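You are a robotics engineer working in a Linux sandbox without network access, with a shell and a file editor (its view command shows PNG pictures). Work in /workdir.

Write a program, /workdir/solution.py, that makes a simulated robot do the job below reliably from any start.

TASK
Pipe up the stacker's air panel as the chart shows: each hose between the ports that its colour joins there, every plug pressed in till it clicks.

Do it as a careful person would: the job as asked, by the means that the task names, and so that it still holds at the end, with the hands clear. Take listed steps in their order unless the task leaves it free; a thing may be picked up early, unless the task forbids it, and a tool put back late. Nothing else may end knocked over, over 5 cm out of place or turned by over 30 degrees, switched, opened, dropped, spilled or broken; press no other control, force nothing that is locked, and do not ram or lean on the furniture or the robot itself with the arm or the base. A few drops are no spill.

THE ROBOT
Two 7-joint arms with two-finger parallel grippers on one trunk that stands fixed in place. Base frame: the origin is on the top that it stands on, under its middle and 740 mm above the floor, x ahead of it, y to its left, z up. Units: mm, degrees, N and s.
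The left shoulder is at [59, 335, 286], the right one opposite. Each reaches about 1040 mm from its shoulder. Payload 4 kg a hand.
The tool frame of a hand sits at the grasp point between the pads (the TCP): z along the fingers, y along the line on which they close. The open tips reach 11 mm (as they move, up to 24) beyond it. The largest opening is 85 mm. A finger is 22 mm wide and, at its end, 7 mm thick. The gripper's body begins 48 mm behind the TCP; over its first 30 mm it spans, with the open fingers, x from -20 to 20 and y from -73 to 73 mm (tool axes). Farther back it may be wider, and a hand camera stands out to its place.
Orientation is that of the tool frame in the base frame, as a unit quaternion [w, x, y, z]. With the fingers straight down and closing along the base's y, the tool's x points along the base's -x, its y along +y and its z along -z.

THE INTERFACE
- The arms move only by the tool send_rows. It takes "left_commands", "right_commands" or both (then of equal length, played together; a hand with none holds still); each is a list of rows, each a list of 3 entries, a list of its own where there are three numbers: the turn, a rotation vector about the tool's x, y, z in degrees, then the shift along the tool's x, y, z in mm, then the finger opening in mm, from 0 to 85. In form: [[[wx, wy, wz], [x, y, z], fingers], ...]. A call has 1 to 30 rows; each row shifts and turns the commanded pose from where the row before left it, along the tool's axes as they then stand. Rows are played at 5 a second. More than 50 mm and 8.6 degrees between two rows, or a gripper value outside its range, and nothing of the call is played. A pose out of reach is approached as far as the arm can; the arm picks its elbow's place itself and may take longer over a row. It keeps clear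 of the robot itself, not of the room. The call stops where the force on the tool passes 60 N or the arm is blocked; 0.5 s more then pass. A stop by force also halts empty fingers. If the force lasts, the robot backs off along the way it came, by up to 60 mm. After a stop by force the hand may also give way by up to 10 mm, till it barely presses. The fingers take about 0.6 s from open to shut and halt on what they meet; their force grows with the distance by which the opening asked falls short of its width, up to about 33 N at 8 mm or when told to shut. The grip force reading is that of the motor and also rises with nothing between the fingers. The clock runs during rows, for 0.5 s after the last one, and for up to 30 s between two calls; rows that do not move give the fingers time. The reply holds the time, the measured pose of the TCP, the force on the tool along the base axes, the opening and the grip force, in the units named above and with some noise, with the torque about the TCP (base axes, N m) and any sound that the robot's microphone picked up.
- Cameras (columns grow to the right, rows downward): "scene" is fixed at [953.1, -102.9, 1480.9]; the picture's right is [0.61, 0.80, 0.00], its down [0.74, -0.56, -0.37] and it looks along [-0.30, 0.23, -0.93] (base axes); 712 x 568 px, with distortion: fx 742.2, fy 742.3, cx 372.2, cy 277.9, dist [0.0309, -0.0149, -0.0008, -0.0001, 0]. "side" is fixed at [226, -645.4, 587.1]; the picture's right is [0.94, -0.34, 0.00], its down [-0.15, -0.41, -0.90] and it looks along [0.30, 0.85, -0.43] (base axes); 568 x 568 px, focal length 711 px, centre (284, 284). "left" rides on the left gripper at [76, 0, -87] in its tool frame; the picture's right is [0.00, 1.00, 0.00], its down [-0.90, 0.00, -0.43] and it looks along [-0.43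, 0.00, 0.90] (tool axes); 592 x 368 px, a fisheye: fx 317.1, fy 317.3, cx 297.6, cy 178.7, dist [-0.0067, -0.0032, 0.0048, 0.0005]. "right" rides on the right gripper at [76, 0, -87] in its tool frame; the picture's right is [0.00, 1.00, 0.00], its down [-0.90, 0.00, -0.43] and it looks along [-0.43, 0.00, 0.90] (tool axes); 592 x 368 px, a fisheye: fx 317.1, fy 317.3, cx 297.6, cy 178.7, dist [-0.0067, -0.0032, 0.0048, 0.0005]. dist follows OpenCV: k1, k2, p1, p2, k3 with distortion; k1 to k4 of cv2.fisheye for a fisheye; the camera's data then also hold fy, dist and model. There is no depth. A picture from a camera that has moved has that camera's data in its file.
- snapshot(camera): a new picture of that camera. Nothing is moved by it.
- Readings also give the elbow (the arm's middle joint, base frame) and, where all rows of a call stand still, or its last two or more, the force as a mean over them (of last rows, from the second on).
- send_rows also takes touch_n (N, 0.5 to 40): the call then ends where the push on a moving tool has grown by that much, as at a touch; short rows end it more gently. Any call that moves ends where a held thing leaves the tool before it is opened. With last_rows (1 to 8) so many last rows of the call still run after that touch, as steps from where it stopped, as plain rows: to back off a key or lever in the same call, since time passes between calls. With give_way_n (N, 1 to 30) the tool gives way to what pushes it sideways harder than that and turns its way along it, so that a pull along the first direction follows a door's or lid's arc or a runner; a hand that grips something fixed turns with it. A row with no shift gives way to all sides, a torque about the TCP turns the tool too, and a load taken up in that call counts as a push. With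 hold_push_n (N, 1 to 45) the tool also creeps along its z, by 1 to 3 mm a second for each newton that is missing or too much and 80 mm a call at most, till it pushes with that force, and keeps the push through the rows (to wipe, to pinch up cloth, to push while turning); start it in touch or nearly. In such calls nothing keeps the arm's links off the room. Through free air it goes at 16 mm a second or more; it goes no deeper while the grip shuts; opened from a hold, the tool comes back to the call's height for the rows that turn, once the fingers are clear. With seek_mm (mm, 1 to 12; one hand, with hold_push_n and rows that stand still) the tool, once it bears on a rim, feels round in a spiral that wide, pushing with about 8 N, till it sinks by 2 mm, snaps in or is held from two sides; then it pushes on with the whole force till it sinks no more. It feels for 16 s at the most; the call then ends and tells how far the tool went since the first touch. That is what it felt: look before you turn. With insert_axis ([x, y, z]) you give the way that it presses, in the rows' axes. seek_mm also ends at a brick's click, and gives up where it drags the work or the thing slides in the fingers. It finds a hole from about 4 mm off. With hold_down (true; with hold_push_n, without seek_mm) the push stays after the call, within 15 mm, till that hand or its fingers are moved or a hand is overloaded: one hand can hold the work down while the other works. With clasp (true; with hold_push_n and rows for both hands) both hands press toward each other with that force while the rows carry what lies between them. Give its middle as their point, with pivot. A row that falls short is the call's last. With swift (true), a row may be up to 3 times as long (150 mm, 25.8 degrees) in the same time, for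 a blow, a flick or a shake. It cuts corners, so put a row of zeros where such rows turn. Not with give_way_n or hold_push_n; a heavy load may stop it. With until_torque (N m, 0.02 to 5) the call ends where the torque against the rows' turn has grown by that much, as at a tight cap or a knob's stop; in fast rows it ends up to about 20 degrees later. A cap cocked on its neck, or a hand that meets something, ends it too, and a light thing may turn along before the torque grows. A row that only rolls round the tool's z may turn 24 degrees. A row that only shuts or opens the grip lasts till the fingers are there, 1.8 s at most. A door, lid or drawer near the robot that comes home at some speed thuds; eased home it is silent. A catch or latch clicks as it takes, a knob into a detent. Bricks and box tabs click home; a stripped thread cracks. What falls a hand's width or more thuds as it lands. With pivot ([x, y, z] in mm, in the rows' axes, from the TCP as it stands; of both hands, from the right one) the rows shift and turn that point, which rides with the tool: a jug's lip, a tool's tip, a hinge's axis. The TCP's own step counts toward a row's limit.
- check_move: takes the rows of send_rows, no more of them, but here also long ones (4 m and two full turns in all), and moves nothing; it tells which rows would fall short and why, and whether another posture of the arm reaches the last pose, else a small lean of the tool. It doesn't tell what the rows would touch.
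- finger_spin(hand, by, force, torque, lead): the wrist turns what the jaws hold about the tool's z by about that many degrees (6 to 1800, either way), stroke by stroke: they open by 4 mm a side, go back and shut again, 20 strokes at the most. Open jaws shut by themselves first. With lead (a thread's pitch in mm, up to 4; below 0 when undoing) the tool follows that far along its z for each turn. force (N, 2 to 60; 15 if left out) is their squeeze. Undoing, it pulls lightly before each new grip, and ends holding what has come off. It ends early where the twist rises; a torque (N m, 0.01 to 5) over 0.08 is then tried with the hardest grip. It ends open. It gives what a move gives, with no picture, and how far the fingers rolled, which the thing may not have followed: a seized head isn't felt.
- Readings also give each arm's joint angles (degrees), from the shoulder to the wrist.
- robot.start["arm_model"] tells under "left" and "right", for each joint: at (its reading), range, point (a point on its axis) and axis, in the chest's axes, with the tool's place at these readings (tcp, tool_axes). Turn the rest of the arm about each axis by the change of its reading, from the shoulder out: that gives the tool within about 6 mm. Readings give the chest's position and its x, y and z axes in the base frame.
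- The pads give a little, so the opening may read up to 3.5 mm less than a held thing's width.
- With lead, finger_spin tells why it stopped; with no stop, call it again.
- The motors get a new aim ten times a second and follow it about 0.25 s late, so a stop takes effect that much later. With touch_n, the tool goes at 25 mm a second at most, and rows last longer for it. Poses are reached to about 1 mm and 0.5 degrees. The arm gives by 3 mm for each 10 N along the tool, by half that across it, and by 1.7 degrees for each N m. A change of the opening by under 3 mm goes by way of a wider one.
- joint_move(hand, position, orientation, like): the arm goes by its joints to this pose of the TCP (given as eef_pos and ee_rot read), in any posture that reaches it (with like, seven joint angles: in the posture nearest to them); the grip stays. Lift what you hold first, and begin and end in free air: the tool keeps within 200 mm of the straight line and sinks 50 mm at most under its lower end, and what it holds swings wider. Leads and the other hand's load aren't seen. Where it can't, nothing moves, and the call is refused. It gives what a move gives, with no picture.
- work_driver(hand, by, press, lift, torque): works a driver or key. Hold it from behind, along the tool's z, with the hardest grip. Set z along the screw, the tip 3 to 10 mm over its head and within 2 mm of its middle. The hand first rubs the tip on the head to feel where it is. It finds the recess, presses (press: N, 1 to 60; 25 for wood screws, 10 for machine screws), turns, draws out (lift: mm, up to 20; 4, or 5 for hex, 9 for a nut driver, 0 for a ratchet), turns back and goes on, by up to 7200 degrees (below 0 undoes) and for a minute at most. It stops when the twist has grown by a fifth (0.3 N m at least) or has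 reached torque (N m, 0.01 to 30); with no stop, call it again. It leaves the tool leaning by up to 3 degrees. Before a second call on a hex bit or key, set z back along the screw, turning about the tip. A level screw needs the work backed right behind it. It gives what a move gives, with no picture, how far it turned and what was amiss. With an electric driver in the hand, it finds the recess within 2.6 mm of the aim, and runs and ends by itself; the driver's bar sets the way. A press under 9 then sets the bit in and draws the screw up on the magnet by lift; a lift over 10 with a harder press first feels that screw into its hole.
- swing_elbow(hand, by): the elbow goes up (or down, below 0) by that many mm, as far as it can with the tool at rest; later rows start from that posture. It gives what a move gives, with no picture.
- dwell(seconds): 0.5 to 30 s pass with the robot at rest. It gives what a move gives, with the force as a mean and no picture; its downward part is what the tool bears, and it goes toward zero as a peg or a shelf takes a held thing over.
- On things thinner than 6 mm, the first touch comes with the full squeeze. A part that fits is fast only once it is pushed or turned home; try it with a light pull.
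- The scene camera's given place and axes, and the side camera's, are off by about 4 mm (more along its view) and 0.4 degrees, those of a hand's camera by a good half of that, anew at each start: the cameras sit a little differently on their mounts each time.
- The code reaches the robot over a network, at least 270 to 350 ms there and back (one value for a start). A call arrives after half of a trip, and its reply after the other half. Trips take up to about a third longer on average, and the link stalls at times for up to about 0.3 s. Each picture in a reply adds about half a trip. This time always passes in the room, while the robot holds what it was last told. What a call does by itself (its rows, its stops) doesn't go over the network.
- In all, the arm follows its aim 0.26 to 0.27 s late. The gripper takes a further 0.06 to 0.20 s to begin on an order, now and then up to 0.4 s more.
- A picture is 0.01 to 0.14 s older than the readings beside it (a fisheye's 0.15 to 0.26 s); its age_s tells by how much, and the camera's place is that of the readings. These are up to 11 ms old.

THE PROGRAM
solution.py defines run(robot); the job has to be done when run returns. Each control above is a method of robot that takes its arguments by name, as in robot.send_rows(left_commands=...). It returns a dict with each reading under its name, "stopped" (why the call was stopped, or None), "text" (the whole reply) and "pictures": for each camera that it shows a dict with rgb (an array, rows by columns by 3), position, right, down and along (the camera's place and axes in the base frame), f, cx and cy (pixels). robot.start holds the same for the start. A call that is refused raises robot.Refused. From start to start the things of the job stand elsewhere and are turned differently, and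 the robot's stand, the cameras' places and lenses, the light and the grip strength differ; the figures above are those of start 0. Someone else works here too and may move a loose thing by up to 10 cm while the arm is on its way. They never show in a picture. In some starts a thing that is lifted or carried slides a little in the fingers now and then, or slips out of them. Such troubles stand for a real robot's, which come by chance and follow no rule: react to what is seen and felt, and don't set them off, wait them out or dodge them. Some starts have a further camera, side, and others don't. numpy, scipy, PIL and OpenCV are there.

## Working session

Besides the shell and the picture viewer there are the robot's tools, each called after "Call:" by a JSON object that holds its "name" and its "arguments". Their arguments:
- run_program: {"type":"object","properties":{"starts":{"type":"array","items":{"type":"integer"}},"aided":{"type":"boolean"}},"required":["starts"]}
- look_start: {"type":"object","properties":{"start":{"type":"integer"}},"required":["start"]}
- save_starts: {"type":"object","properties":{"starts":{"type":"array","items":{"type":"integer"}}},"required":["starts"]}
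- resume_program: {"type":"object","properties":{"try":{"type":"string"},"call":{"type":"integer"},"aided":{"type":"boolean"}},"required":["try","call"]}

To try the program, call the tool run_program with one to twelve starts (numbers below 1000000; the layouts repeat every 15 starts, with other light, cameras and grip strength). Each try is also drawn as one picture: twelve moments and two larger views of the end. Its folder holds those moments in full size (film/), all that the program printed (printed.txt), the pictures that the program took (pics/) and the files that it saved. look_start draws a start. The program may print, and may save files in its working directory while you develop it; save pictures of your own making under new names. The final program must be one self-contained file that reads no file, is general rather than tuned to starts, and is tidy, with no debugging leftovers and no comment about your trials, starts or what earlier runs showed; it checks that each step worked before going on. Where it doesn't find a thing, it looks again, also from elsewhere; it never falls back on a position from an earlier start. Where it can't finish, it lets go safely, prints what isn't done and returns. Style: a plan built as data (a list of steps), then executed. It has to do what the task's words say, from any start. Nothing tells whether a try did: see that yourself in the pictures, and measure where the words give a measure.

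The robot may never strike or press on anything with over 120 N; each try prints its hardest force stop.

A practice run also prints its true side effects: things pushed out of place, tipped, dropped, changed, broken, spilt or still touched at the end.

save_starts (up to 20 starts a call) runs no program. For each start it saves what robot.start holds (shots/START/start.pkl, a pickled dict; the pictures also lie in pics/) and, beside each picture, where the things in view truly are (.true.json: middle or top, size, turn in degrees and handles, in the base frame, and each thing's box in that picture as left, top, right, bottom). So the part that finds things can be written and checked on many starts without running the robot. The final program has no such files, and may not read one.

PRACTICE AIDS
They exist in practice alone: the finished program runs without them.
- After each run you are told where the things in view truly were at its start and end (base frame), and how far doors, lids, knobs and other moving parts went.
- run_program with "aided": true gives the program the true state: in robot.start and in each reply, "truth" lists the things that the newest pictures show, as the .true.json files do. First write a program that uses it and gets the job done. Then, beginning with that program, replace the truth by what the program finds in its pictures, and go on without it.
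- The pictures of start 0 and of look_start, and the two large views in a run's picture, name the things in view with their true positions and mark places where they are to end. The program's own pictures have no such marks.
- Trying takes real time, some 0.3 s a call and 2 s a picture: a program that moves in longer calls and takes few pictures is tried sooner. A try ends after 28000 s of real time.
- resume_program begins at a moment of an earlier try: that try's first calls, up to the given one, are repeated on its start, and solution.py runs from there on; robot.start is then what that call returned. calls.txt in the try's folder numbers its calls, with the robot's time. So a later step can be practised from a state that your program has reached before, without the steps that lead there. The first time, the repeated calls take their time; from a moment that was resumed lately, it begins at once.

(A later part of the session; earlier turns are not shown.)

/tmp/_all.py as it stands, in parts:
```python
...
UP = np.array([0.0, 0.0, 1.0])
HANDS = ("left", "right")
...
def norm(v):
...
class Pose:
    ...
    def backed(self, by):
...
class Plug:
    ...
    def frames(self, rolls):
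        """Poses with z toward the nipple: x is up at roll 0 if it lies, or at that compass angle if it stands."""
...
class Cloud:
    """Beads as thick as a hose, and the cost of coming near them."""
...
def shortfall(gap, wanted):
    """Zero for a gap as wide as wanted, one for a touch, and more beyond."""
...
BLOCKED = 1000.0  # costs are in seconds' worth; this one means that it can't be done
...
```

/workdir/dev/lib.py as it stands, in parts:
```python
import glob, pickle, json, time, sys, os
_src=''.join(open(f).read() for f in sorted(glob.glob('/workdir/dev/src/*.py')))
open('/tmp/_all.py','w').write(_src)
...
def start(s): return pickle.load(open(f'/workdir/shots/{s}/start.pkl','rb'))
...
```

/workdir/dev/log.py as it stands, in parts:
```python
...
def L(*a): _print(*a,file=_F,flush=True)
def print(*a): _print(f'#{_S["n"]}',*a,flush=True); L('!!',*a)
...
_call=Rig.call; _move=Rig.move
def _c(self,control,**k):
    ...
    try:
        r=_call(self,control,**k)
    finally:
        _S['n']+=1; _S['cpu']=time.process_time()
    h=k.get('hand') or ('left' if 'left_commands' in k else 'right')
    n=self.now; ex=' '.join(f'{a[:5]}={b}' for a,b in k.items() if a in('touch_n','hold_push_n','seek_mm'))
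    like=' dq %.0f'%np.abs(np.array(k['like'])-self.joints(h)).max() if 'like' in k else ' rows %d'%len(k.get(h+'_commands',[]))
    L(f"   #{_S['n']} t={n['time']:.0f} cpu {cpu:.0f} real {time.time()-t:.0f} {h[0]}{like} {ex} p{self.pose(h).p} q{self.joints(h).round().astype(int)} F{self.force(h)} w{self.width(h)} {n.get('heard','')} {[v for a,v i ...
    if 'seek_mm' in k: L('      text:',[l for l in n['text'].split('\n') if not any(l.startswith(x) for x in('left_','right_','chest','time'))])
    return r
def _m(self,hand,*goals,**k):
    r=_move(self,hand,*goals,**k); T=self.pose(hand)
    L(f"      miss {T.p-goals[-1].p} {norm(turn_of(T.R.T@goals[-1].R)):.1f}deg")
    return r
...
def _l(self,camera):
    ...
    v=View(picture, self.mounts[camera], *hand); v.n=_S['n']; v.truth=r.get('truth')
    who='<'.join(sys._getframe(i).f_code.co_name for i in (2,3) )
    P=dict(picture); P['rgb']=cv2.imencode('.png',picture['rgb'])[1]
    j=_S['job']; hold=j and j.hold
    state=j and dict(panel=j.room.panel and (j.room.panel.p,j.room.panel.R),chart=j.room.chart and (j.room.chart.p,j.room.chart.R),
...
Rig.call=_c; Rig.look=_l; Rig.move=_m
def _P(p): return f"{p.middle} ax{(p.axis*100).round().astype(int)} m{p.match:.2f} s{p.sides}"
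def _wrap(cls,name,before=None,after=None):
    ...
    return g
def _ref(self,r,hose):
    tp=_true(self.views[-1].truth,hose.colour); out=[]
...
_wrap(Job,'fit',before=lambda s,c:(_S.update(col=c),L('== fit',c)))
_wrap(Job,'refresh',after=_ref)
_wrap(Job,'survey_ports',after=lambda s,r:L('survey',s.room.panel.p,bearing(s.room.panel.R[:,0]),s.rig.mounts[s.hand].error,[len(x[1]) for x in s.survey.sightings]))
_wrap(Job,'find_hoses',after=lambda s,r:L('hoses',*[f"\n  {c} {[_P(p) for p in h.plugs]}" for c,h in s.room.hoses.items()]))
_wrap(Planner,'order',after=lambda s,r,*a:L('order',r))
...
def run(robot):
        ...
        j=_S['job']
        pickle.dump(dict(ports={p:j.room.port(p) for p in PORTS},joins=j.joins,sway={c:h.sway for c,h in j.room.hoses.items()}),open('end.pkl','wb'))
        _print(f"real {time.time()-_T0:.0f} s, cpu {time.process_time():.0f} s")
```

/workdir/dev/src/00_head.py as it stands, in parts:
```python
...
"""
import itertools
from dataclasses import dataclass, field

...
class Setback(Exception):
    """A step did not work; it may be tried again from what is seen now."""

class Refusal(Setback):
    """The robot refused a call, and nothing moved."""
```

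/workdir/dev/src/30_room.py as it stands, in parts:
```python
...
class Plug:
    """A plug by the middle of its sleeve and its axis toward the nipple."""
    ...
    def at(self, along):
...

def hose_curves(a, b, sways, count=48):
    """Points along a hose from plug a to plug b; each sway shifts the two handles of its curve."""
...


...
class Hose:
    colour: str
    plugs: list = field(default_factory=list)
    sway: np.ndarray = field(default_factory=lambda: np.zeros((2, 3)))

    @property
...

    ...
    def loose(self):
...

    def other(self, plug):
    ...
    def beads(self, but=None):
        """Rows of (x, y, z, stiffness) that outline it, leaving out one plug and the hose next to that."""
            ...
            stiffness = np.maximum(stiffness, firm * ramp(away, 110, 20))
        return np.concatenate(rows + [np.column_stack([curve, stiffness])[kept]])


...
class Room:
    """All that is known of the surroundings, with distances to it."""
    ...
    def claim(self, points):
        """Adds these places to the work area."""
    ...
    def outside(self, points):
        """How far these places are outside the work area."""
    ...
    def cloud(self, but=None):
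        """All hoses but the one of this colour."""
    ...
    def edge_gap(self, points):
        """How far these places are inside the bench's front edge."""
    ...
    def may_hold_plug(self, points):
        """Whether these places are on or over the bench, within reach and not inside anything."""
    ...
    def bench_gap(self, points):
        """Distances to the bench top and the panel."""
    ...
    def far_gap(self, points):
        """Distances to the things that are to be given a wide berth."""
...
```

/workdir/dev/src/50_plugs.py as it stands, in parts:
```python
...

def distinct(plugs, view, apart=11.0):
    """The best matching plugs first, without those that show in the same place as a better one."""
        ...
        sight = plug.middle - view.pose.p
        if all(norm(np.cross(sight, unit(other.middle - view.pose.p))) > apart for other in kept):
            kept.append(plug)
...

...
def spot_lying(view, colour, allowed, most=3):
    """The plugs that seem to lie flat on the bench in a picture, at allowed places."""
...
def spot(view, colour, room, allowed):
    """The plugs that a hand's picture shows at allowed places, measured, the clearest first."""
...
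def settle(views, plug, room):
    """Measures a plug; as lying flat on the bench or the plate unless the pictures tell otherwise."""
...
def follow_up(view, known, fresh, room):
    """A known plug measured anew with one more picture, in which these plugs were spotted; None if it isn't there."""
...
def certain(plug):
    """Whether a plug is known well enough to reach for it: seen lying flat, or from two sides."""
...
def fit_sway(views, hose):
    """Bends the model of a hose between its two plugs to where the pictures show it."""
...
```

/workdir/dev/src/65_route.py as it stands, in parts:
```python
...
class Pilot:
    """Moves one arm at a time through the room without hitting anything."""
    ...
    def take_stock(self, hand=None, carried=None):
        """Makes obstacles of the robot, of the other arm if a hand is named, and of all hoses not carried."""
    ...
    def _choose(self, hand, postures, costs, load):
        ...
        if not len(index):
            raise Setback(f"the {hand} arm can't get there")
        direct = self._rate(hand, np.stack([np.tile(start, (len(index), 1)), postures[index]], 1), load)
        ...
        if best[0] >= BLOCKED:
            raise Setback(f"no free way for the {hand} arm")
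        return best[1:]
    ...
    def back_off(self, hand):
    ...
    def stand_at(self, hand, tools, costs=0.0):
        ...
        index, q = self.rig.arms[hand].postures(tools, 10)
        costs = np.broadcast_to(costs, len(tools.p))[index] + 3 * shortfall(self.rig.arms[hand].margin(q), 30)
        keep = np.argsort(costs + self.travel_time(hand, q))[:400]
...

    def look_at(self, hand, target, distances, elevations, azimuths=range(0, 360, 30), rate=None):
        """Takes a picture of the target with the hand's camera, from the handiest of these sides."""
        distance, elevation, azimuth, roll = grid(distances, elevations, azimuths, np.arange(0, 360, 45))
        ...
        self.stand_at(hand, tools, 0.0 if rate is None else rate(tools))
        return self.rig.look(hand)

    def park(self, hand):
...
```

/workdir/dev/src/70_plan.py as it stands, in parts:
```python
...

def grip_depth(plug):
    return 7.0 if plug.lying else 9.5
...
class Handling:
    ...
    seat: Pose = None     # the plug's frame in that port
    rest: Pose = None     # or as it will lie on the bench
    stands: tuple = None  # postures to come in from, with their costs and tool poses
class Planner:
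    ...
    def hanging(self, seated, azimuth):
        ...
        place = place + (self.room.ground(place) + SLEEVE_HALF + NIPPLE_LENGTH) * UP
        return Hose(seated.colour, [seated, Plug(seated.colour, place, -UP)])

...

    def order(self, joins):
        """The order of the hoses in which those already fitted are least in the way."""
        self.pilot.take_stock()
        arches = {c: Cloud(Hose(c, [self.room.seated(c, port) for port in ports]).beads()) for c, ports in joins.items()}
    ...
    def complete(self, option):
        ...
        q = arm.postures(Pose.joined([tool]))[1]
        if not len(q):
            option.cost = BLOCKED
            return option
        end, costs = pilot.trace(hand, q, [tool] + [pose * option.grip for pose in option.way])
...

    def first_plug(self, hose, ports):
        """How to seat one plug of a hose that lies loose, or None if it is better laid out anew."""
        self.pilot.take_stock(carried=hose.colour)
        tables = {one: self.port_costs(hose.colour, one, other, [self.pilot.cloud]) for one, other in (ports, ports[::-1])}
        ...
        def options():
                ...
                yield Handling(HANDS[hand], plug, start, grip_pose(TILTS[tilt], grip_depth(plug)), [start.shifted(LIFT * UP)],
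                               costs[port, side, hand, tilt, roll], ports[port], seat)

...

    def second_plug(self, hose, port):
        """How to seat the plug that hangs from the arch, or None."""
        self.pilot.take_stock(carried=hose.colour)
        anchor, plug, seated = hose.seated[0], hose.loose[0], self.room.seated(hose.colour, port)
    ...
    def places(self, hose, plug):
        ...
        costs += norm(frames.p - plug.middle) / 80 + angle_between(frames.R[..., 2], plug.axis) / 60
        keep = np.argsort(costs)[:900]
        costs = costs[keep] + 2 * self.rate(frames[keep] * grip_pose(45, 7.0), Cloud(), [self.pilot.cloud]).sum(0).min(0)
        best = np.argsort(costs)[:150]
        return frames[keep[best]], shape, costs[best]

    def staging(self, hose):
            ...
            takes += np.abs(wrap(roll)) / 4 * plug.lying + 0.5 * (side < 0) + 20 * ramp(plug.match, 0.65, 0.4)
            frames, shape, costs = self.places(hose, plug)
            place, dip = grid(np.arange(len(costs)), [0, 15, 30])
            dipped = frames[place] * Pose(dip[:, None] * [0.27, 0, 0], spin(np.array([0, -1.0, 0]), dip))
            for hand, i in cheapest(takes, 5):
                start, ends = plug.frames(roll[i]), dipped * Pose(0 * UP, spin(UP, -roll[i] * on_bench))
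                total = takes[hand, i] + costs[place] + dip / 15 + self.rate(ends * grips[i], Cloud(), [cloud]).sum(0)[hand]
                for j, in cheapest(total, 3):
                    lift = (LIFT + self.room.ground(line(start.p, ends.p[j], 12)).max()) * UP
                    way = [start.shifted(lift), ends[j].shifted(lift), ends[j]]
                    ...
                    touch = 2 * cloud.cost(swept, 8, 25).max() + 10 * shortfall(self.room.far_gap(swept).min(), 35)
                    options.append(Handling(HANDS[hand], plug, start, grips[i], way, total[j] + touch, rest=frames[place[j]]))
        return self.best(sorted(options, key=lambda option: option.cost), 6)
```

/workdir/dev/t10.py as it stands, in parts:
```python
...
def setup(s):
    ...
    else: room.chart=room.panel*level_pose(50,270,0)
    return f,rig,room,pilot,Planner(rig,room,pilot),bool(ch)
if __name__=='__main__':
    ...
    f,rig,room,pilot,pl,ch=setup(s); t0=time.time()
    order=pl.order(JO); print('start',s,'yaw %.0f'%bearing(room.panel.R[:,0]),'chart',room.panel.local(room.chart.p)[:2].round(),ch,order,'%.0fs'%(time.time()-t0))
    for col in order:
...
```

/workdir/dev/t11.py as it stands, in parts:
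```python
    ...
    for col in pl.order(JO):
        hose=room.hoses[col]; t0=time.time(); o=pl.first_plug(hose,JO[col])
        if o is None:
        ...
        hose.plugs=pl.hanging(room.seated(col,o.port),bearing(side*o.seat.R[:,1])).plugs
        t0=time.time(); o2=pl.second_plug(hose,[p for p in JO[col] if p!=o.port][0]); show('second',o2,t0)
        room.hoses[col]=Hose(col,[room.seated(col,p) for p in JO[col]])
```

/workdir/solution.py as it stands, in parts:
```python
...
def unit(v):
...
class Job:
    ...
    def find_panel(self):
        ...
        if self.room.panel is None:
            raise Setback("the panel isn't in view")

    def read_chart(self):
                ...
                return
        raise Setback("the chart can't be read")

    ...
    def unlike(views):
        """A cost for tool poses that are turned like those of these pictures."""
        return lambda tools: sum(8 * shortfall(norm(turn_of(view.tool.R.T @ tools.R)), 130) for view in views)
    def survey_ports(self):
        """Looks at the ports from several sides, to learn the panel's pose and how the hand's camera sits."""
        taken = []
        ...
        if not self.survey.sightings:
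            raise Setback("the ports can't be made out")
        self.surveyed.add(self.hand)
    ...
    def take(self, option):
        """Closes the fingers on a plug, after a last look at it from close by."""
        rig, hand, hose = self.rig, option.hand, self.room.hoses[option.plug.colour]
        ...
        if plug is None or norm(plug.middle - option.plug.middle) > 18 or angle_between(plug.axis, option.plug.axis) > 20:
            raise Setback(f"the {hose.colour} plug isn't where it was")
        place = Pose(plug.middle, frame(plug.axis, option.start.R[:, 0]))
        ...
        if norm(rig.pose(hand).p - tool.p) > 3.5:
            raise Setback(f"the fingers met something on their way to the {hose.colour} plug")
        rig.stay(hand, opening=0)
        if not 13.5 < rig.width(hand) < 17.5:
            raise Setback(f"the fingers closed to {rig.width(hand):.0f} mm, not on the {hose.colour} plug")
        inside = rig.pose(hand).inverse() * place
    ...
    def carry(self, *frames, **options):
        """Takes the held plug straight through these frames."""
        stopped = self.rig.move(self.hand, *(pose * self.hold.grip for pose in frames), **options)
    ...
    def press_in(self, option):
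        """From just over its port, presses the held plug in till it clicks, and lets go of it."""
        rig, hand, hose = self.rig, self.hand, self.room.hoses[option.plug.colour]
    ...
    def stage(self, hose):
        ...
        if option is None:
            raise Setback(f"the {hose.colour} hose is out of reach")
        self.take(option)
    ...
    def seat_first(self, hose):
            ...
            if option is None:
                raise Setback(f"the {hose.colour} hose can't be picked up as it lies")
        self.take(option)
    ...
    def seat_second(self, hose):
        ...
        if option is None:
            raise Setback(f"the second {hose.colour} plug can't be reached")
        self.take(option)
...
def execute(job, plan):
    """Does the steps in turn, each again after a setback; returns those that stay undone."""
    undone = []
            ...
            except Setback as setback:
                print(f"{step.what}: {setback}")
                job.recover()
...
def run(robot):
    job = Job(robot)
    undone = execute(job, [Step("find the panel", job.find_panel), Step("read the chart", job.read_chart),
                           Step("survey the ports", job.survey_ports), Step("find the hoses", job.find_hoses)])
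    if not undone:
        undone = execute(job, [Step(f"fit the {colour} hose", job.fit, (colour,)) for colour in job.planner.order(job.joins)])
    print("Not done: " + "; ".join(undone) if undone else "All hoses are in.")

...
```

```bash
cd /workdir/dev; python3 - <<'E'
import os; os.chdir('/workdir/dev/src')
def sub(f,a,b,n=1):
    s=open(f).read(); assert a in s,(f,a); open(f,'w').write(s.replace(a,b,n))
sub('70_plan.py','''        keep = np.argsort(costs)[:900]
        costs = costs[keep] + 2 * self.rate(frames[keep] * grip_pose(45, 7.0), Cloud(), [self.pilot.cloud]).sum(0).min(0)
        best = np.argsort(costs)[:150]
        return frames[keep[best]], shape, costs[best]
''','''        costs += 2 * np.min([self.stretch_cost(hand, frames * USUAL_GRIP) + HAND_COSTS[i] for i, hand in enumerate(HANDS)], 0)
        return frames[costs < BLOCKED], shape, costs[costs < BLOCKED]

    def stretch_cost(self, hand, tools):
        """A quick estimate of how far an arm must stretch to reach these poses and lift from them."""
        arm = self.rig.arms[hand]
        spare = arm.upper + arm.fore - np.max([norm(tools.backed(arm.hand).p + z * UP - arm.shoulder) for z in (0, LIFT)], 0)
        return 5 * shortfall(spare, 60) + BLOCKED * (spare < 12)
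''')
sub('70_plan.py','''                total = takes[hand, i] + costs[place] + dip / 15 + self.rate(ends * grips[i], Cloud(), [cloud]).sum(0)[hand]
                for j, in cheapest(total, 3):
''','''                total = takes[hand, i] + costs[place] + dip / 15 + self.stretch_cost(HANDS[hand], ends * grips[i])
                keep = np.argsort(total)[:200]
                ends, rests = ends[keep], frames[place[keep]]
                total = (total[keep] + self.rate(ends * grips[i], Cloud(), [cloud]).sum(0)[hand]
                         + 2 * self.rate(rests * USUAL_GRIP, Cloud(), [cloud]).sum(0).min(0))
                for j, in cheapest(total, 3):
''')
sub('70_plan.py','rest=frames[place[j]]','rest=rests[j]')
sub('70_plan.py','''def grip_depth(plug):''','''USUAL_GRIP = grip_pose(45, 7.0)


def grip_depth(plug):''')
sub('70_plan.py','''            frames, shape, costs = self.places(hose, plug)
''','''            frames, shape, costs = self.places(hose, plug)
            if not len(costs):
                continue
''')
E
(python3 t11.py 0 1 4 5 11 2 3 9 > /tmp/a.txt 2>&1 &  python3 t11.py 6 7 8 10 12 13 14 > /tmp/b.txt 2>&1; wait); grep -h -E "start|stage|None|Error|line|right" /tmp/a.txt /tmp/b.txt | cut -c1-150; cat /tmp/a.txt /tmp/b.txt | awk '$4=="cost" && $5>22' | cut -c1-130
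```

```text
start 0
   stage black left cost 8.2 tilt -30 plug [264.  72.   8.] x-from -45 -> [199. 220.   8.] dir 75 dip 0.00 7.2s
   stage red left cost 8.1 tilt -30 plug [198. -45.   8.] x-from -45 -> [198. 209.   8.] dir 75 dip 0.00 8.1s
start 1
   stage black left cost 7.2 tilt -15 plug [239. 117.   8.] x-from -45 -> [218. 181.   8.] dir 60 dip 0.00 6.8s
   stage red left cost 7.8 tilt -45 plug [ 218. -110.    8.] x-from -45 -> [-185.  -91.    8.] dir -180 dip 0.00 8.3s
   first green right cost 9.1 tilt 45 plug [-280.   44.    8.] x-from -45 -> OUT from 165 top 113 3.5s
   first yellow right cost 13.5 tilt 45 plug [-218.  253.    8.] x-from -45 -> IN from -135 top 113 4.4s
start 4
   stage red left cost 22.6 tilt -30 plug [223. -32.   8.] x-from -45 -> [-180.  -93.    8.] dir 180 dip 0.00 11.5s
   first yellow right cost 8.2 tilt 45 plug [-270.  175.    8.] x-from -45 -> IN from -135 top 113 3.4s
start 5
   stage black left cost 7.9 tilt -15 plug [229.  60.   8.] x-from -45 -> [187. 272.   8.] dir 75 dip 0.00 10.3s
   stage red left cost 11.1 tilt -30 plug [231. -31.   8.] x-from -45 -> [190. 224.   8.] dir 75 dip 0.00 9.5s
   first yellow right cost 8.5 tilt 45 plug [-275.  150.    8.] x-from -45 -> IN from -135 top 113 6.2s
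start 11
   stage black left cost 4.1 tilt -15 plug [209. 171.   8.] x-from -45 -> [188. 235.   8.] dir 75 dip 0.00 8.7s
   stage red left cost 15.4 tilt -30 plug [252.  18.   8.] x-from -45 -> [210. 188.   8.] dir 75 dip 0.00 9.7s
start 2
start 3
   first yellow right cost 21.0 tilt 35 plug [-304.  125.    8.] x-from -90 -> IN from -120 top 113 3.1s
   stage red left cost 2.4 tilt -30 plug [ 213. -129.    8.] x-from -90 -> [153. -99.   8.] dir -165 dip 0.00 12.9s
start 9
start 6
   stage black left cost 13.7 tilt -15 plug [229. 104.   8.] x-from -45 -> [208. 167.   8.] dir 60 dip 0.00 6.7s
   stage red left cost 15.8 tilt -15 plug [205.  -1.   8.] x-from -45 -> [225. 190.   8.] dir 60 dip 0.00 8.5s
start 7
   stage black left cost 3.3 tilt -15 plug [240. 143.   8.] x-from -45 -> [219. 164.   8.] dir 60 dip 0.00 6.8s
   stage red left cost 7.0 tilt -45 plug [255. -89.   8.] x-from -45 -> [-170.  -91.    8.] dir -180 dip 0.00 7.3s
   first yellow right cost 8.7 tilt 45 plug [-229.  235.    8.] x-from -45 -> IN from -135 top 113 3.6s
start 8
   stage black left cost 7.8 tilt -15 plug [212. 154.   8.] x-from -45 -> [213. 239.   8.] dir 60 dip 0.00 8.5s
   stage red left cost 26.3 tilt -30 plug [256.  18.   8.] x-from 62 -> [193.  82.   8.] dir -105 dip 0.00 10.0s
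   first green right cost 15.1 tilt 45 plug [-277.   62.    8.] x-from -45 -> A from -150 top 113 3.8s
start 10
   stage black left cost 7.7 tilt -15 plug [236. 130.   8.] x-from -45 -> [215. 236.   8.] dir 60 dip 0.00 10.7s
   stage red left cost 22.2 tilt -30 plug [207.   9.   8.] x-from -45 -> [-323.  -11.   12.] dir 165 dip -0.26 10.9s
   first yellow right cost 8.5 tilt 45 plug [-246.  226.    8.] x-from -45 -> IN from -135 top 113 5.1s
start 12
   stage black left cost 5.4 tilt -15 plug [217. 141.   8.] x-from -45 -> [217. 225.   8.] dir 60 dip 0.00 10.1s
   stage red left cost 25.6 tilt -45 plug [267. -40.   8.] x-from -45 -> [-221. -106.    8.] dir -180 dip 0.00 9.3s
   first yellow right cost 8.8 tilt 45 plug [-273.  227.    8.] x-from -45 -> IN from -135 top 113 4.3s
start 13
start 14
   stage black left cost 3.1 tilt -15 plug [237.  65.   8.] x-from -90 -> [207.  35.   8.] dir -120 dip 0.00 11.4s
   stage red left cost 22.6 tilt -30 plug [223. -32.   8.] x-from -45 -> [-180.  -93.    8.] dir 180 dip 0.00 11.5s
   stage red left cost 26.3 tilt -30 plug [256.  18.   8.] x-from 62 -> [193.  82.   8.] dir -105 dip 0.00 10.0s
   stage red left cost 22.2 tilt -30 plug [207.   9.   8.] x-from -45 -> [-323.  -11.   12.] dir 165 dip -0.26 10.9s
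   stage red left cost 25.6 tilt -45 plug [267. -40.   8.] x-from -45 -> [-221. -106.    8.] dir -180 dip 0.00 9.3s
   first red left cost 23.0 tilt 35 plug [227. -54.   8.] x-from -90 -> C from -105 top 113 3.7s
```

```bash
cd /workdir/dev; cat > src/75_watch.py <<'E'
# ---------------------------------------------------------------- looking about

class Scout:
    """Keeps the room up to date with the cameras, using one hand at a time."""

    def __init__(self, rig, room, pilot):
        self.rig, self.room, self.pilot = rig, room, pilot
        self.survey = Survey(room, rig.mounts)
        self.hand, self.surveyed = "left", set()
        self.views = []          # the hands' latest pictures
        self.readings = None     # the robot's, at the newest of these
        self.scene_panel = None  # where the scene camera puts the panel

    def look(self):
        """What the hand's camera shows from where it is."""
        if self.readings is not self.rig.now or self.views[-1].mount is not self.rig.mounts[self.hand]:
            self.views, self.readings = self.views[-7:] + [self.rig.look(self.hand)], self.rig.now
        return self.views[-1]

    def look_at(self, target, *sides, **rate):
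        self.pilot.aim(self.hand, target, *sides, **rate)
        return self.look()

    def look_anew(self, target, distances, elevations, old):
        """Looks at a place from close by, and from another side than in these pictures."""
        sights = [view.pose.p - target for view in old if view.shows(target) and norm(view.pose.p - target) < 400]

        def rate(tools):
            eyes = tools.points([HAND_EYE])[:, 0] - target
            return norm(eyes) / 30 + sum(25 * shortfall(angle_between(eyes, sight), 70) for sight in sights)

        return self.look_at(target, distances, elevations, rate=rate)

    def scene(self):
        """A picture of the scene camera, which is set right by where the panel has been found to be."""
        view = self.rig.look("scene")
        if self.scene_panel is not None:
            view.mount.correction = view.given.inverse() * self.room.panel * self.scene_panel.inverse() * view.given
        return view

    def use(self, hand):
        """Goes on with this hand, the other one out of its way."""
        if hand != self.hand:
            self.pilot.park(self.hand)
            self.hand = hand
        if hand not in self.surveyed:
            self.survey_ports()

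    # ---- the panel and the chart

    def find_panel(self):
        """With the scene camera; failing that, also with the hands' cameras while the arms stand elsewhere."""
        room = self.room
        room.panel = self.scene_panel = find_panel(self.rig.look("scene"))
        for hand, aside in itertools.product(HANDS, (0, -220, 220)):
            if room.panel is None:
                self.pilot.stand_at(hand, self.rig.home[hand].shifted(np.array([[0, aside, 200], [-80, aside, 150]])))
                self.scene_panel = find_panel(self.rig.look("scene"))
                room.panel = self.scene_panel or find_panel(self.rig.look(hand))
        if room.panel is None:
            raise Setback("the panel isn't in view")
        room.claim(room.panel.points([(x, y, 0) for x in PANEL_BLOCKS[0, :2] for y in PANEL_BLOCKS[0, 2:4]]))

    @staticmethod
    def unlike(views):
        """A cost for tool poses that are turned like those of these pictures."""
        return lambda tools: sum(8 * shortfall(norm(turn_of(view.tool.R.T @ tools.R)), 130) for view in views)

    def read_chart(self):
        """Finds the chart and learns from it which ports each colour joins."""
        room, colours = self.room, {}
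        for attempt in range(6):
            target = room.panel.points([0, 350, 130]) if room.chart is None else room.chart.points([0, 70, 125])
            front = bearing(-room.panel.R[:, 1]) + np.array([-30, 0, 30])
            view = self.look_at(target, [360 + 25 * attempt], [45, 55], front, rate=self.unlike(self.views))
            chart = find_chart(view, norm(view.pose.p - target))
            if chart is not None:
                room.chart = chart
                colours.update(read_chart(view, chart))
            for colour, hose in room.hoses.items():
                hose.ports = [port for port in colours if colours[port] == colour]
            if all(len(hose.ports) == 2 for hose in room.hoses.values()):
                room.claim(room.chart.points([[-CHART_HALF_WIDTH, 0, 0], [CHART_HALF_WIDTH, 0, 0]]))
                return
        raise Setback("the chart can't be read")

    def survey_ports(self):
        """Looks at the ports from several sides, to learn the panel's pose and how the hand's camera sits."""
        taken, count = [], 0
        for attempt in range(7):
            shift, distance = [(0, 270), (-70, 210), (70, 210)][attempt % 3]
            view = self.look_at(self.room.panel.points(PANEL_MIDDLE + [shift, 0, 0]), [distance, distance + 60, distance + 120],
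                                [55, 70, 85], range(0, 360, 45), rate=self.unlike(taken))
            taken.append(view)
            count += self.survey.add(view, 7 if count else 14) >= 2
            if count >= 3:
                break
        if not count:
            raise Setback("the ports can't be made out")
        self.surveyed.add(self.hand)

    def gaping(self, view, plug):
        """Whether a picture shows the open mouth of the port in which this plug should sit."""
        mouth = self.room.port(plug.port)
        sight = view.pose.p - mouth
        return (view.shows(mouth + 9 * heading(np.arange(0, 360, 60))).all() and norm(sight) < 400
                and 0.3 < unit(sight)[2] < 0.87 and find_mouth(view, mouth, 2.0) is not None
                and view.sample(view.layer(plug.colour), plug.at(np.arange(-9, 4))).mean() < 0.4)

    def check_ports(self):
        """Looks the panel over from several sides; a plug that has come out is no longer taken as seated."""
        views = []
        for shift in (-80, 80, 0):
            views.append(self.look_anew(self.room.panel.points(PANEL_MIDDLE + [shift, 0, 0]), [280, 330, 380], [40, 52], views))
        for hose in self.room.hoses.values():
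            hose.plugs = [plug for plug in hose.plugs if not (plug.port and any(self.gaping(view, plug) for view in views))]

    # ---- the hoses

    def find_hoses(self):
        """Notes where the hoses lie, as far as the pictures show it."""
        room, scene = self.room, self.scene()
        for colour, hose in room.hoses.items():
            spotted = spot_lying(scene, colour, room.may_hold_plug, 4)
            for view in self.views:
                spotted += [settle([view], plug, room) for plug in spot_lying(view, colour, room.may_hold_plug) if plug.match > 0.35]
            support = {plug: plug.match + 0.5 * sum(other.match ** 2 for other in spotted if norm(other.middle - plug.middle) < 14)
                       + 0.3 * bool(plug.views) for plug in spotted if plug.match > 0.42}
            hose.plugs = apart(sorted(support, key=support.get, reverse=True))[:2]
            if len(hose.plugs) == 2:
                fit_sway([scene], hose)
            room.claim(hose.beads()[:, :3])

    def refresh(self, hose, dismissed=()):
        """Brings a hose's loose plugs up to date with what the hand sees, and returns those that it sees."""
        view, room = self.look(), self.room
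        if any(view in plug.views for plug in hose.loose):
            return [plug for plug in hose.loose if view in plug.views]

        def allowed(points):
            free = [norm(points - plug.middle) > 18 for plug in [*hose.seated, *dismissed]]
            return np.all([room.may_hold_plug(points), points[:, 2] > -25, *free], 0)

        fresh, known = spot(view, hose.colour, room, allowed), []
        for plug in hose.loose:
            if view.shows(plug.at(np.array([-10, 10]))).all() and norm(plug.middle - view.pose.p) < 420:
                plug = follow_up(view, plug, fresh, room) or replace(plug, match=0.6 * plug.match)
            known.append(plug)
        seen = distinct([plug for plug in known + fresh if view in plug.views and plug.match > 0.36], view)
        unseen = [plug for plug in known if view not in plug.views and plug.match > 0.3]
        hose.plugs = apart(hose.seated + sorted(seen + unseen, key=lambda plug: -plug.match))[:2]
        return [plug for plug in hose.loose if plug in seen]

    def leads(self, hose):
        """The places at which to seek a hose's loose plugs, the likeliest first."""
        room = self.room
        if hose.seated:
            anchor = hose.seated[0].middle
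            yield from [anchor, anchor, *(anchor + 150 * heading(np.arange(0, 360, 90)) - 40 * UP)]
            return
        for _ in range(2):
            plugs = apart(distinct(spot_lying(scene := self.scene(), hose.colour, room.may_hold_plug, 4), scene), 120)
            yield from (plug.middle for plug in plugs[:2] if plug.match > 0.4)
            yield room.panel.points(PANEL_MIDDLE)
            self.pilot.park(self.hand)
        x, y = grid([-330, 270, -30, -520, 440], [-50, 170, 350])
        places = room.panel.points(np.stack([x, y, 0 * x + SLEEVE_RADIUS], -1))
        yield from places[room.may_hold_plug(places) & (room.outside(places) < 150)]

    def locate(self, hose):
        """Looks till one of a hose's loose plugs is known for certain, and the other one if it is near."""
        leads, dismissed, looked, close_looks = self.leads(hose), [], [], 0
        for _ in range(24):
            sure = [plug for plug in self.refresh(hose, dismissed) if certain(plug)]
            if sure and (len(hose.seated + sure) == 2 or close_looks >= 2 or close_looks and all(p.flat for p in hose.loose)):
                if not hose.seated:
                    self.room.claim(hose.beads()[:, :3])
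                return
            if close_looks >= 4:
                dismissed, hose.plugs, close_looks = dismissed + hose.loose, hose.seated, 0
            looked = looked[-3:] + [self.look()]
            if hose.loose:
                plug, close_looks = hose.loose[0], close_looks + 1
                target = np.mean([p.middle for p in hose.loose if norm(p.middle - plug.middle) < 130], 0)
                sides = [170, 220, 280], [55, 75] if plug.lying else [30, 42, 55]
            else:
                target, sides = next(leads, None), ([280, 340], [40, 55] if hose.seated else [60, 80])
                if target is None:
                    break
            with contextlib.suppress(Unreachable):
                self.look_anew(target, *sides, looked)
        raise Setback(f"no loose {hose.colour} plug can be made out")


E
cat > src/80_job.py <<'E'
# ---------------------------------------------------------------- the job

class Job:
    """Fits the hoses with the hand that the scout uses."""

    def __init__(self, robot):
        self.rig, self.room = Rig(robot), Room()
        self.pilot = Pilot(self.rig, self.room)
        self.planner = Planner(self.rig, self.room, self.pilot)
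        self.scout = Scout(self.rig, self.room, self.pilot)
        self.work = None  # the handling under way, with the plug and the grip as they were found to be

    @property
    def hand(self):
        return self.scout.hand

    @property
    def holding(self):
        return self.work is not None and self.rig.opening[self.hand] == 0 and 13.5 < self.rig.width(self.hand) < 17.5

    def take(self, option):
        """Closes the fingers on a plug, after a last look at it from close by."""
        rig, hand, hose = self.rig, option.hand, self.room.hoses[option.plug.colour]
        self.scout.use(hand)
        if abs(rig.width(hand) - OPENING) > 3:
            rig.stay(hand, opening=OPENING)
        self.pilot.take_stock(hand)
        self.pilot.travel(hand, *option.stands)
        plug = min(self.scout.refresh(hose), key=lambda p: norm(p.middle - option.plug.middle), default=None)
        if plug is None or norm(plug.middle - option.plug.middle) > 14 or angle_between(plug.axis, option.plug.axis) > 16:
            raise Setback(f"the {hose.colour} plug isn't where it was")
        place = Pose(plug.middle, frame(plug.axis, option.start.R[:, 0]))
        tool = place * option.grip
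        self.work = replace(option, plug=plug, start=place)
        stopped = rig.move(hand, tool.shifted(22 * unit(rig.pose(hand).p - tool.p)), mm=8, touch_n=12)
        if not stopped:
            rig.move(hand, tool, mm=5, touch_n=6)
        if norm(rig.pose(hand).p - tool.p) > 3.5:
            raise Setback(f"the fingers met something on their way to the {hose.colour} plug")
        rig.stay(hand, opening=0)
        if not self.holding:
            raise Setback(f"the fingers closed to {rig.width(hand):.0f} mm, not on the {hose.colour} plug")
        inside, flat = rig.pose(hand).inverse() * place, np.array([1, 0, 1])
        self.work.grip = Pose(inside.p * flat, frame(inside.R[:, 2] * flat, inside.R[:, 0] * flat)).inverse()
        self.scout.look()

    def carry(self, *frames, **options):
        """Takes the held plug straight through these frames."""
        stopped = self.rig.move(self.hand, *(pose * self.work.grip for pose in frames), **options)
        if stopped or not self.holding:
            raise Setback(f"carrying the {self.work.plug.colour} plug failed: {stopped or 'it left the fingers'}")

    def fly(self, goal):
        """Takes the held plug, with the whole hose hanging from it, to just over this frame."""
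        self.pilot.take_stock(self.hand, self.work.plug.colour)
        self.pilot.travel(self.hand, *self.planner.over_port(self.hand, goal * self.work.grip), self.planner.load_cost(self.work))
        self.carry(goal.shifted(HOVER * UP), mm=15)

    def press_in(self):
        """From just over its port, presses the held plug in till it clicks, and lets go of it."""
        rig, hand, work, hose = self.rig, self.hand, self.work, self.room.hoses[self.work.plug.colour]
        self.scout.look()
        tool, snaps = work.seat * work.grip, rig.snaps
        rig.move(hand, tool.shifted((NIPPLE_LENGTH + 4) * UP), mm=4, touch_n=8)
        rig.move(hand, tool.shifted(3 * UP), mm=2, touch_n=5)
        on_rim = rig.pose(hand).p[2] - tool.p[2] > NIPPLE_LENGTH - 2.5
        for feel in (on_rim, not on_rim, on_rim):
            if rig.snaps > snaps or not self.holding:
                break
            if feel:
                rig.stay(hand, 3, hold_push_n=22, seek_mm=5, insert_axis=(tool.R.T @ -UP).tolist())
            else:
                rig.move(hand, rig.pose(hand).shifted((tool.p[2] - 9 - rig.pose(hand).p[2]) * UP), mm=1.5, touch_n=20)
        if rig.snaps == snaps:
            raise Setback(f"the {hose.colour} plug didn't click into {work.port}")
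        seated = self.room.seated(hose.colour, work.port)
        hose.plugs = [seated] + (hose.seated or [self.planner.landing(seated, work)])
        self.let_go(OPENING)
        if self.scout.gaping(self.scout.look(), seated):
            hose.plugs.remove(seated)
            raise Setback(f"the {hose.colour} plug isn't in {work.port}")

    def set_down(self, end):
        """Lowers the held plug to this frame, or till it rests on something, and lets go of it."""
        self.rig.move(self.hand, end * self.work.grip, mm=4, touch_n=5)
        self.let_go(WIDE_OPENING)

    def let_go(self, opening):
        self.work = None
        self.rig.stay(self.hand, opening=opening)
        self.pilot.back_off(self.hand)

    def stage(self, hose):
        """Lays a hose out anew, within better reach."""
        option = self.planner.staging(hose)
        if option is None:
            raise Setback(f"the {hose.colour} hose is out of reach")
        self.take(option)
        *way, end = option.way
        self.carry(*way, end.shifted(14 * UP), mm=15)
        moved = option.rest * self.work.plug.frames(0).inverse()
        hose.plugs = [Plug(hose.colour, moved.points(plug.middle), moved.R @ plug.axis, GUESSED) for plug in hose.plugs]
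        hose.sway = hose.sway @ moved.R.T
        self.set_down(end)

    def seat_first(self, hose):
        for _ in range(3):
            self.scout.locate(hose)
            option = self.planner.first_plug(hose)
            if option is not None:
                break
            self.stage(hose)
        else:
            raise Setback(f"the {hose.colour} hose can't be picked up as it lies")
        self.take(option)
        self.carry(*option.way, mm=15)
        hose.sway = 0 * hose.sway
        self.fly(option.seat)
        self.press_in()

    def seat_second(self, hose):
        self.scout.locate(hose)
        option = self.planner.second_plug(hose)
        if option is None:
            raise Setback(f"the second {hose.colour} plug can't be reached")
        self.take(option)
        self.carry(*option.way, mm=10, touch_n=7)
        self.press_in()
        fit_sway([self.scout.look(), self.scout.scene()], hose)

    def fit(self, colour):
        hose = self.room.hoses[colour]
        if not hose.seated:
            self.seat_first(hose)
        if len(hose.seated) < 2:
            self.seat_second(hose)

    def put_back(self):
        """Takes the held plug back to where it was picked up."""
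        work, here = self.work, self.rig.pose(self.hand) * self.work.grip.inverse()
        if work.port and norm((here.p - work.seat.p)[:2]) < 15 and here.p[2] < work.seat.p[2] + HOVER:
            self.carry(here.shifted((work.seat.p[2] + HOVER - here.p[2]) * UP), mm=4)
        passed = work.way[:np.argmin([norm(pose.p - here.p) for pose in [work.start, *work.way]])]
        if work.port and len(work.way) == 1 and norm((here.p - work.start.p)[:2]) > 15:
            self.carry(here.shifted(max(0, 200 - here.p[2]) * UP), mm=15)
            self.fly(work.start)
        elif passed:
            self.carry(*passed[::-1], work.start.shifted(HOVER * UP), mm=12)
        self.set_down(work.start)

    def recover(self):
        """Frees the hand after a setback."""
        if self.holding:
            with contextlib.suppress(Setback):
                self.put_back()
        if self.holding and not self.room.hoses[self.work.plug.colour].seated:
            tool = self.rig.pose(self.hand)
            self.rig.move(self.hand, tool.shifted(-tool.p[2] * UP), mm=5, touch_n=4)
        if self.work is not None:
            self.let_go(OPENING)

    def clear_hands(self):
        self.pilot.park(self.hand)


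@dataclass
class Step:
    what: str
    action: object
    arguments: tuple = ()
    tries: int = 3


def execute(job, plan):
    """Does the steps in turn, each again after a setback; returns those that stay undone."""
    undone = []
    for step in plan:
        for _ in range(step.tries):
            try:
                step.action(*step.arguments)
                break
            except Setback as setback:
                print(f"{step.what}: {setback}")
                with contextlib.suppress(Setback):
                    job.recover()
        else:
            undone.append(step.what)
    return undone


def run(robot):
    job = Job(robot)
    scout, hoses = job.scout, job.room.hoses
    for step in [Step("find the panel", scout.find_panel), Step("read the chart", scout.read_chart),
                 Step("survey the ports", scout.survey_ports), Step("find the hoses", scout.find_hoses)]:
        if execute(job, [step]):
            print(f"Not done: no hose is fitted, as the robot couldn't {step.what}.")
            return
    todo = job.planner.order()
    for _ in range(2):
        execute(job, [Step(f"fit the {colour} hose", job.fit, (colour,), tries=5) for colour in todo]
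                + [Step("check the ports", scout.check_ports)])
        todo = [colour for colour in todo if len(hoses[colour].seated) < 2] + [
            colour for colour in COLOURS if colour not in todo and len(hoses[colour].seated) < 2]
        if not todo:
            break
    undone = [f"fit the {colour} hose" for colour in todo] + execute(job, [Step("clear the hands", job.clear_hands)])
    print("Not done: " + "; ".join(undone) if undone else "All hoses are in.")
E
python3 - <<'E'
import os; os.chdir('/workdir/dev/src')
def sub(f,a,b,n=1):
    s=open(f).read(); assert a in s,(f,a); open(f,'w').write(s.replace(a,b,n))
sub('00_head.py','import itertools\nfrom dataclasses import dataclass, field','import contextlib\nimport itertools\nfrom dataclasses import dataclass, field, replace')
sub('00_head.py','''class Refusal(Setback):''','''class Unreachable(Setback):
    """An arm has no way to where it should go."""


class Refusal(Setback):''')
sub('65_route.py','''raise Setback(f"the {hand} arm can't get there")''','''raise Unreachable(f"the {hand} arm can't get there")''')
sub('65_route.py','''raise Setback(f"no free way''','''raise Unreachable(f"no free way''')
sub('65_route.py','''    def look_at(self, hand, target, distances, elevations, azimuths=range(0, 360, 30), rate=None):
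        """Takes a picture of the target with the hand's camera, from the handiest of these sides."""''','''    def aim(self, hand, target, distances, elevations, azimuths=range(0, 360, 30), rate=None):
        """Points the hand's camera at the target, from the handiest of these sides."""''')
sub('65_route.py','''        return self.rig.look(hand)
''','')
sub('65_route.py','''        costs = np.broadcast_to(costs, len(tools.p))[index]''','''        if not len(q):
            raise Unreachable(f"the {hand} arm can't get there")
        costs = np.broadcast_to(costs, len(tools.p))[index]''')
sub('30_room.py','''    plugs: list = field(default_factory=list)
''','''    plugs: list = field(default_factory=list)
    ports: list = ()  # those that it is to join
''')
sub('30_room.py','''def hose_curves(''','''GUESSED = 0.5  # the match of a plug that is only expected to be somewhere


def apart(plugs, gap=14.0):
    """These plugs without those that are about where an earlier one is."""
    kept = []
    for plug in plugs:
        if all(norm(plug.middle - other.middle) > gap for other in kept):
            kept.append(plug)
    return kept


def hose_curves(''')
sub('50_plugs.py','def distinct(plugs, view, apart=11.0):','def distinct(plugs, view, gap=11.0):')
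sub('50_plugs.py','> apart for other','> gap for other')
f='70_plan.py'
sub(f,'Plug(seated.colour, place, -UP)])','''Plug(seated.colour, place, -UP, GUESSED)])

    def landing(self, seated, work):
        """Where the other plug is to be expected once this handling has seated the first."""
        return self.hanging(seated, bearing(work.side * work.seat.R[:, 1])).plugs[1]

    def load_cost(self, work):
        """A cost for tool poses by what the hose that hangs from the fingers would come near."""
        room, plug_frame = self.room, work.grip.inverse()
        shape = np.array([(0, 0, 25), (0, 0, -60), (0, 3, -120), (0, 10, -175), (0, 35, -195), (0, 55, -160),
                          (0, 60, -100), (0, 60, -40), (0, 60, 20)]) * [1, work.side, 1]
        droop = np.array([0, 5, 15, 25, 35, 45, 55, 60, 65])[:, None] * UP

        def cost(tools):
            frames = tools * plug_frame
            points = frames.points(shape) - droop
            gaps = np.minimum(room.bench_gap(points) + 25, room.far_gap(points) - 10).min(-1)
            upset = ramp(frames.R[..., 2, 0], -0.1, -0.7) + ramp(frames.R[..., 2, 2], 0.3, 0.9)
            return (shortfall(gaps.clip(-20), 50) + self.pilot.cloud.cost(points, 12, 35) + 0.7 * upset
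                    + 0.6 * ramp(room.edge_gap(points).mean(-1), 90, 0) + 0.15 * ramp(frames.p[..., 2], 150, 500))

        return cost''')
sub(f,'''    rest: Pose = None ''','''    side: int = 1         # toward which side of that frame's y the hose bends
    rest: Pose = None ''')
sub(f,'''    rest: Pose = None     # or as it will lie on the bench''','''    rest: Pose = None     # the plug's frame as it will lie, if it goes to the bench instead''')
sub(f,'ports[port], seat)','ports[port], seat, 1 - 2 * side)')
sub(f,'''    def order(self, joins):
        """The order of the hoses in which those already fitted are least in the way."""
''','''    def order(self):
        """The order of the hoses in which those already fitted are least in the way."""
        joins = {colour: hose.ports for colour, hose in self.room.hoses.items()}
''')
sub(f,'''    def first_plug(self, hose, ports):
        """How to seat one plug of a hose that lies loose, or None if it is better laid out anew."""
''','''    def first_plug(self, hose):
        """How to seat one plug of a hose that lies loose, or None if it is better laid out anew."""
        ports = hose.ports
''')
sub(f,'''    def second_plug(self, hose, port):
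        """How to seat the plug that hangs from the arch, or None."""
''','''    def second_plug(self, hose):
        """How to seat the plug that hangs from the arch, or None."""
        port = next(port for port in hose.ports if port != hose.seated[0].port)
''')
sub('30_room.py','''        return np.concatenate(rows + [np.column_stack([curve, stiffness])[kept]])''','''        return np.concatenate(rows + [np.column_stack([curve, stiffness])[kept]])''')
os.chdir('..')
s=open('log.py').read()
s=s.replace('''    try:
        r=_call(self,control,**k)
    finally:''','''    try:
        r=_call(self,control,**k)
    except Refusal as e:
        h=k.get('hand','left'); L(f"   refused {str(e)[:20]} from {self.joints(h).round().astype(int)} to {np.round(k.get('like',[0])).astype(int)} w{self.width(h)} p{self.pose(h).p} -> {np.array(k.get('position',0))}"); raise
    finally:''')
s=s.replace('''    if 'seek_mm' in k: L('      text:',[l for l in n['text'].split('\\n') if not any(l.startswith(x) for x in('left_','right_','chest','time'))])\n''','')
s=s.replace("hold=j and j.hold","hold=j and j.holding and j.work or None").replace("for i in (2,3) )","for i in (2,3,4) )").replace("(r or '')[:110]","(r or '').split(': ',1)[-1][:70]")
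s=s.replace("s{p.sides}","v{len(p.views)}{'f' if p.flat else ''}")
s=s.replace("def _ref(self,r,hose):","def _ref(self,r,hose,*a):").replace("_wrap(Job,'refresh'","_wrap(Scout,'refresh'").replace("_wrap(Job,'survey_ports'","_wrap(Scout,'survey_ports'").replace("_wrap(Job,'find_hoses'","_wrap(Scout,'find_hoses'")
s=s.replace("joins=j.joins,","")
s=s.replace("def _m(self,hand,*goals,**k):","def _m(self,hand,*goals,**k):").replace('''    L(f"      miss {T.p''','''    if norm(T.p-goals[-1].p)>1.5: L(f"      miss {T.p''')
open('log.py','w').write(s)
s=open('t10.py').read().replace("    return f,rig","    for c in JO: room.hoses[c].ports=JO[c]\n    return f,rig").replace('pl.order(JO)','pl.order()'); open('t10.py','w').write(s)
s=open('t11.py').read().replace('pl.order(JO)','pl.order()').replace('(hose,JO[col])','(hose)').replace('pl.second_plug(hose,[p for p in JO[col] if p!=o.port][0])','pl.second_plug(hose)'); open('t11.py','w').write(s)
E
./build.sh; python3 -m pyflakes ../solution.py 2>&1 | head; python3 t11.py 9 | cut -c1-120 | head -4
```

```text
2162 ../solution.py
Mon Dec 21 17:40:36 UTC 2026
python3.13: No module named pyflakes
start 9
   first yellow left cost 12.7 tilt 45 plug [-300.  190.    8.] x-from -89 -> IN from -89 top 113 2.8s
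   second yellow left cost 1.9 tilt 45 plug [-75. 151.  70.] x-from 1 -> B from -29 top 115 2.5s
   first green left cost 11.9 tilt 45 plug [-293.   36.    8.] x-from -89 -> A from -74 top 113 3.2s
```

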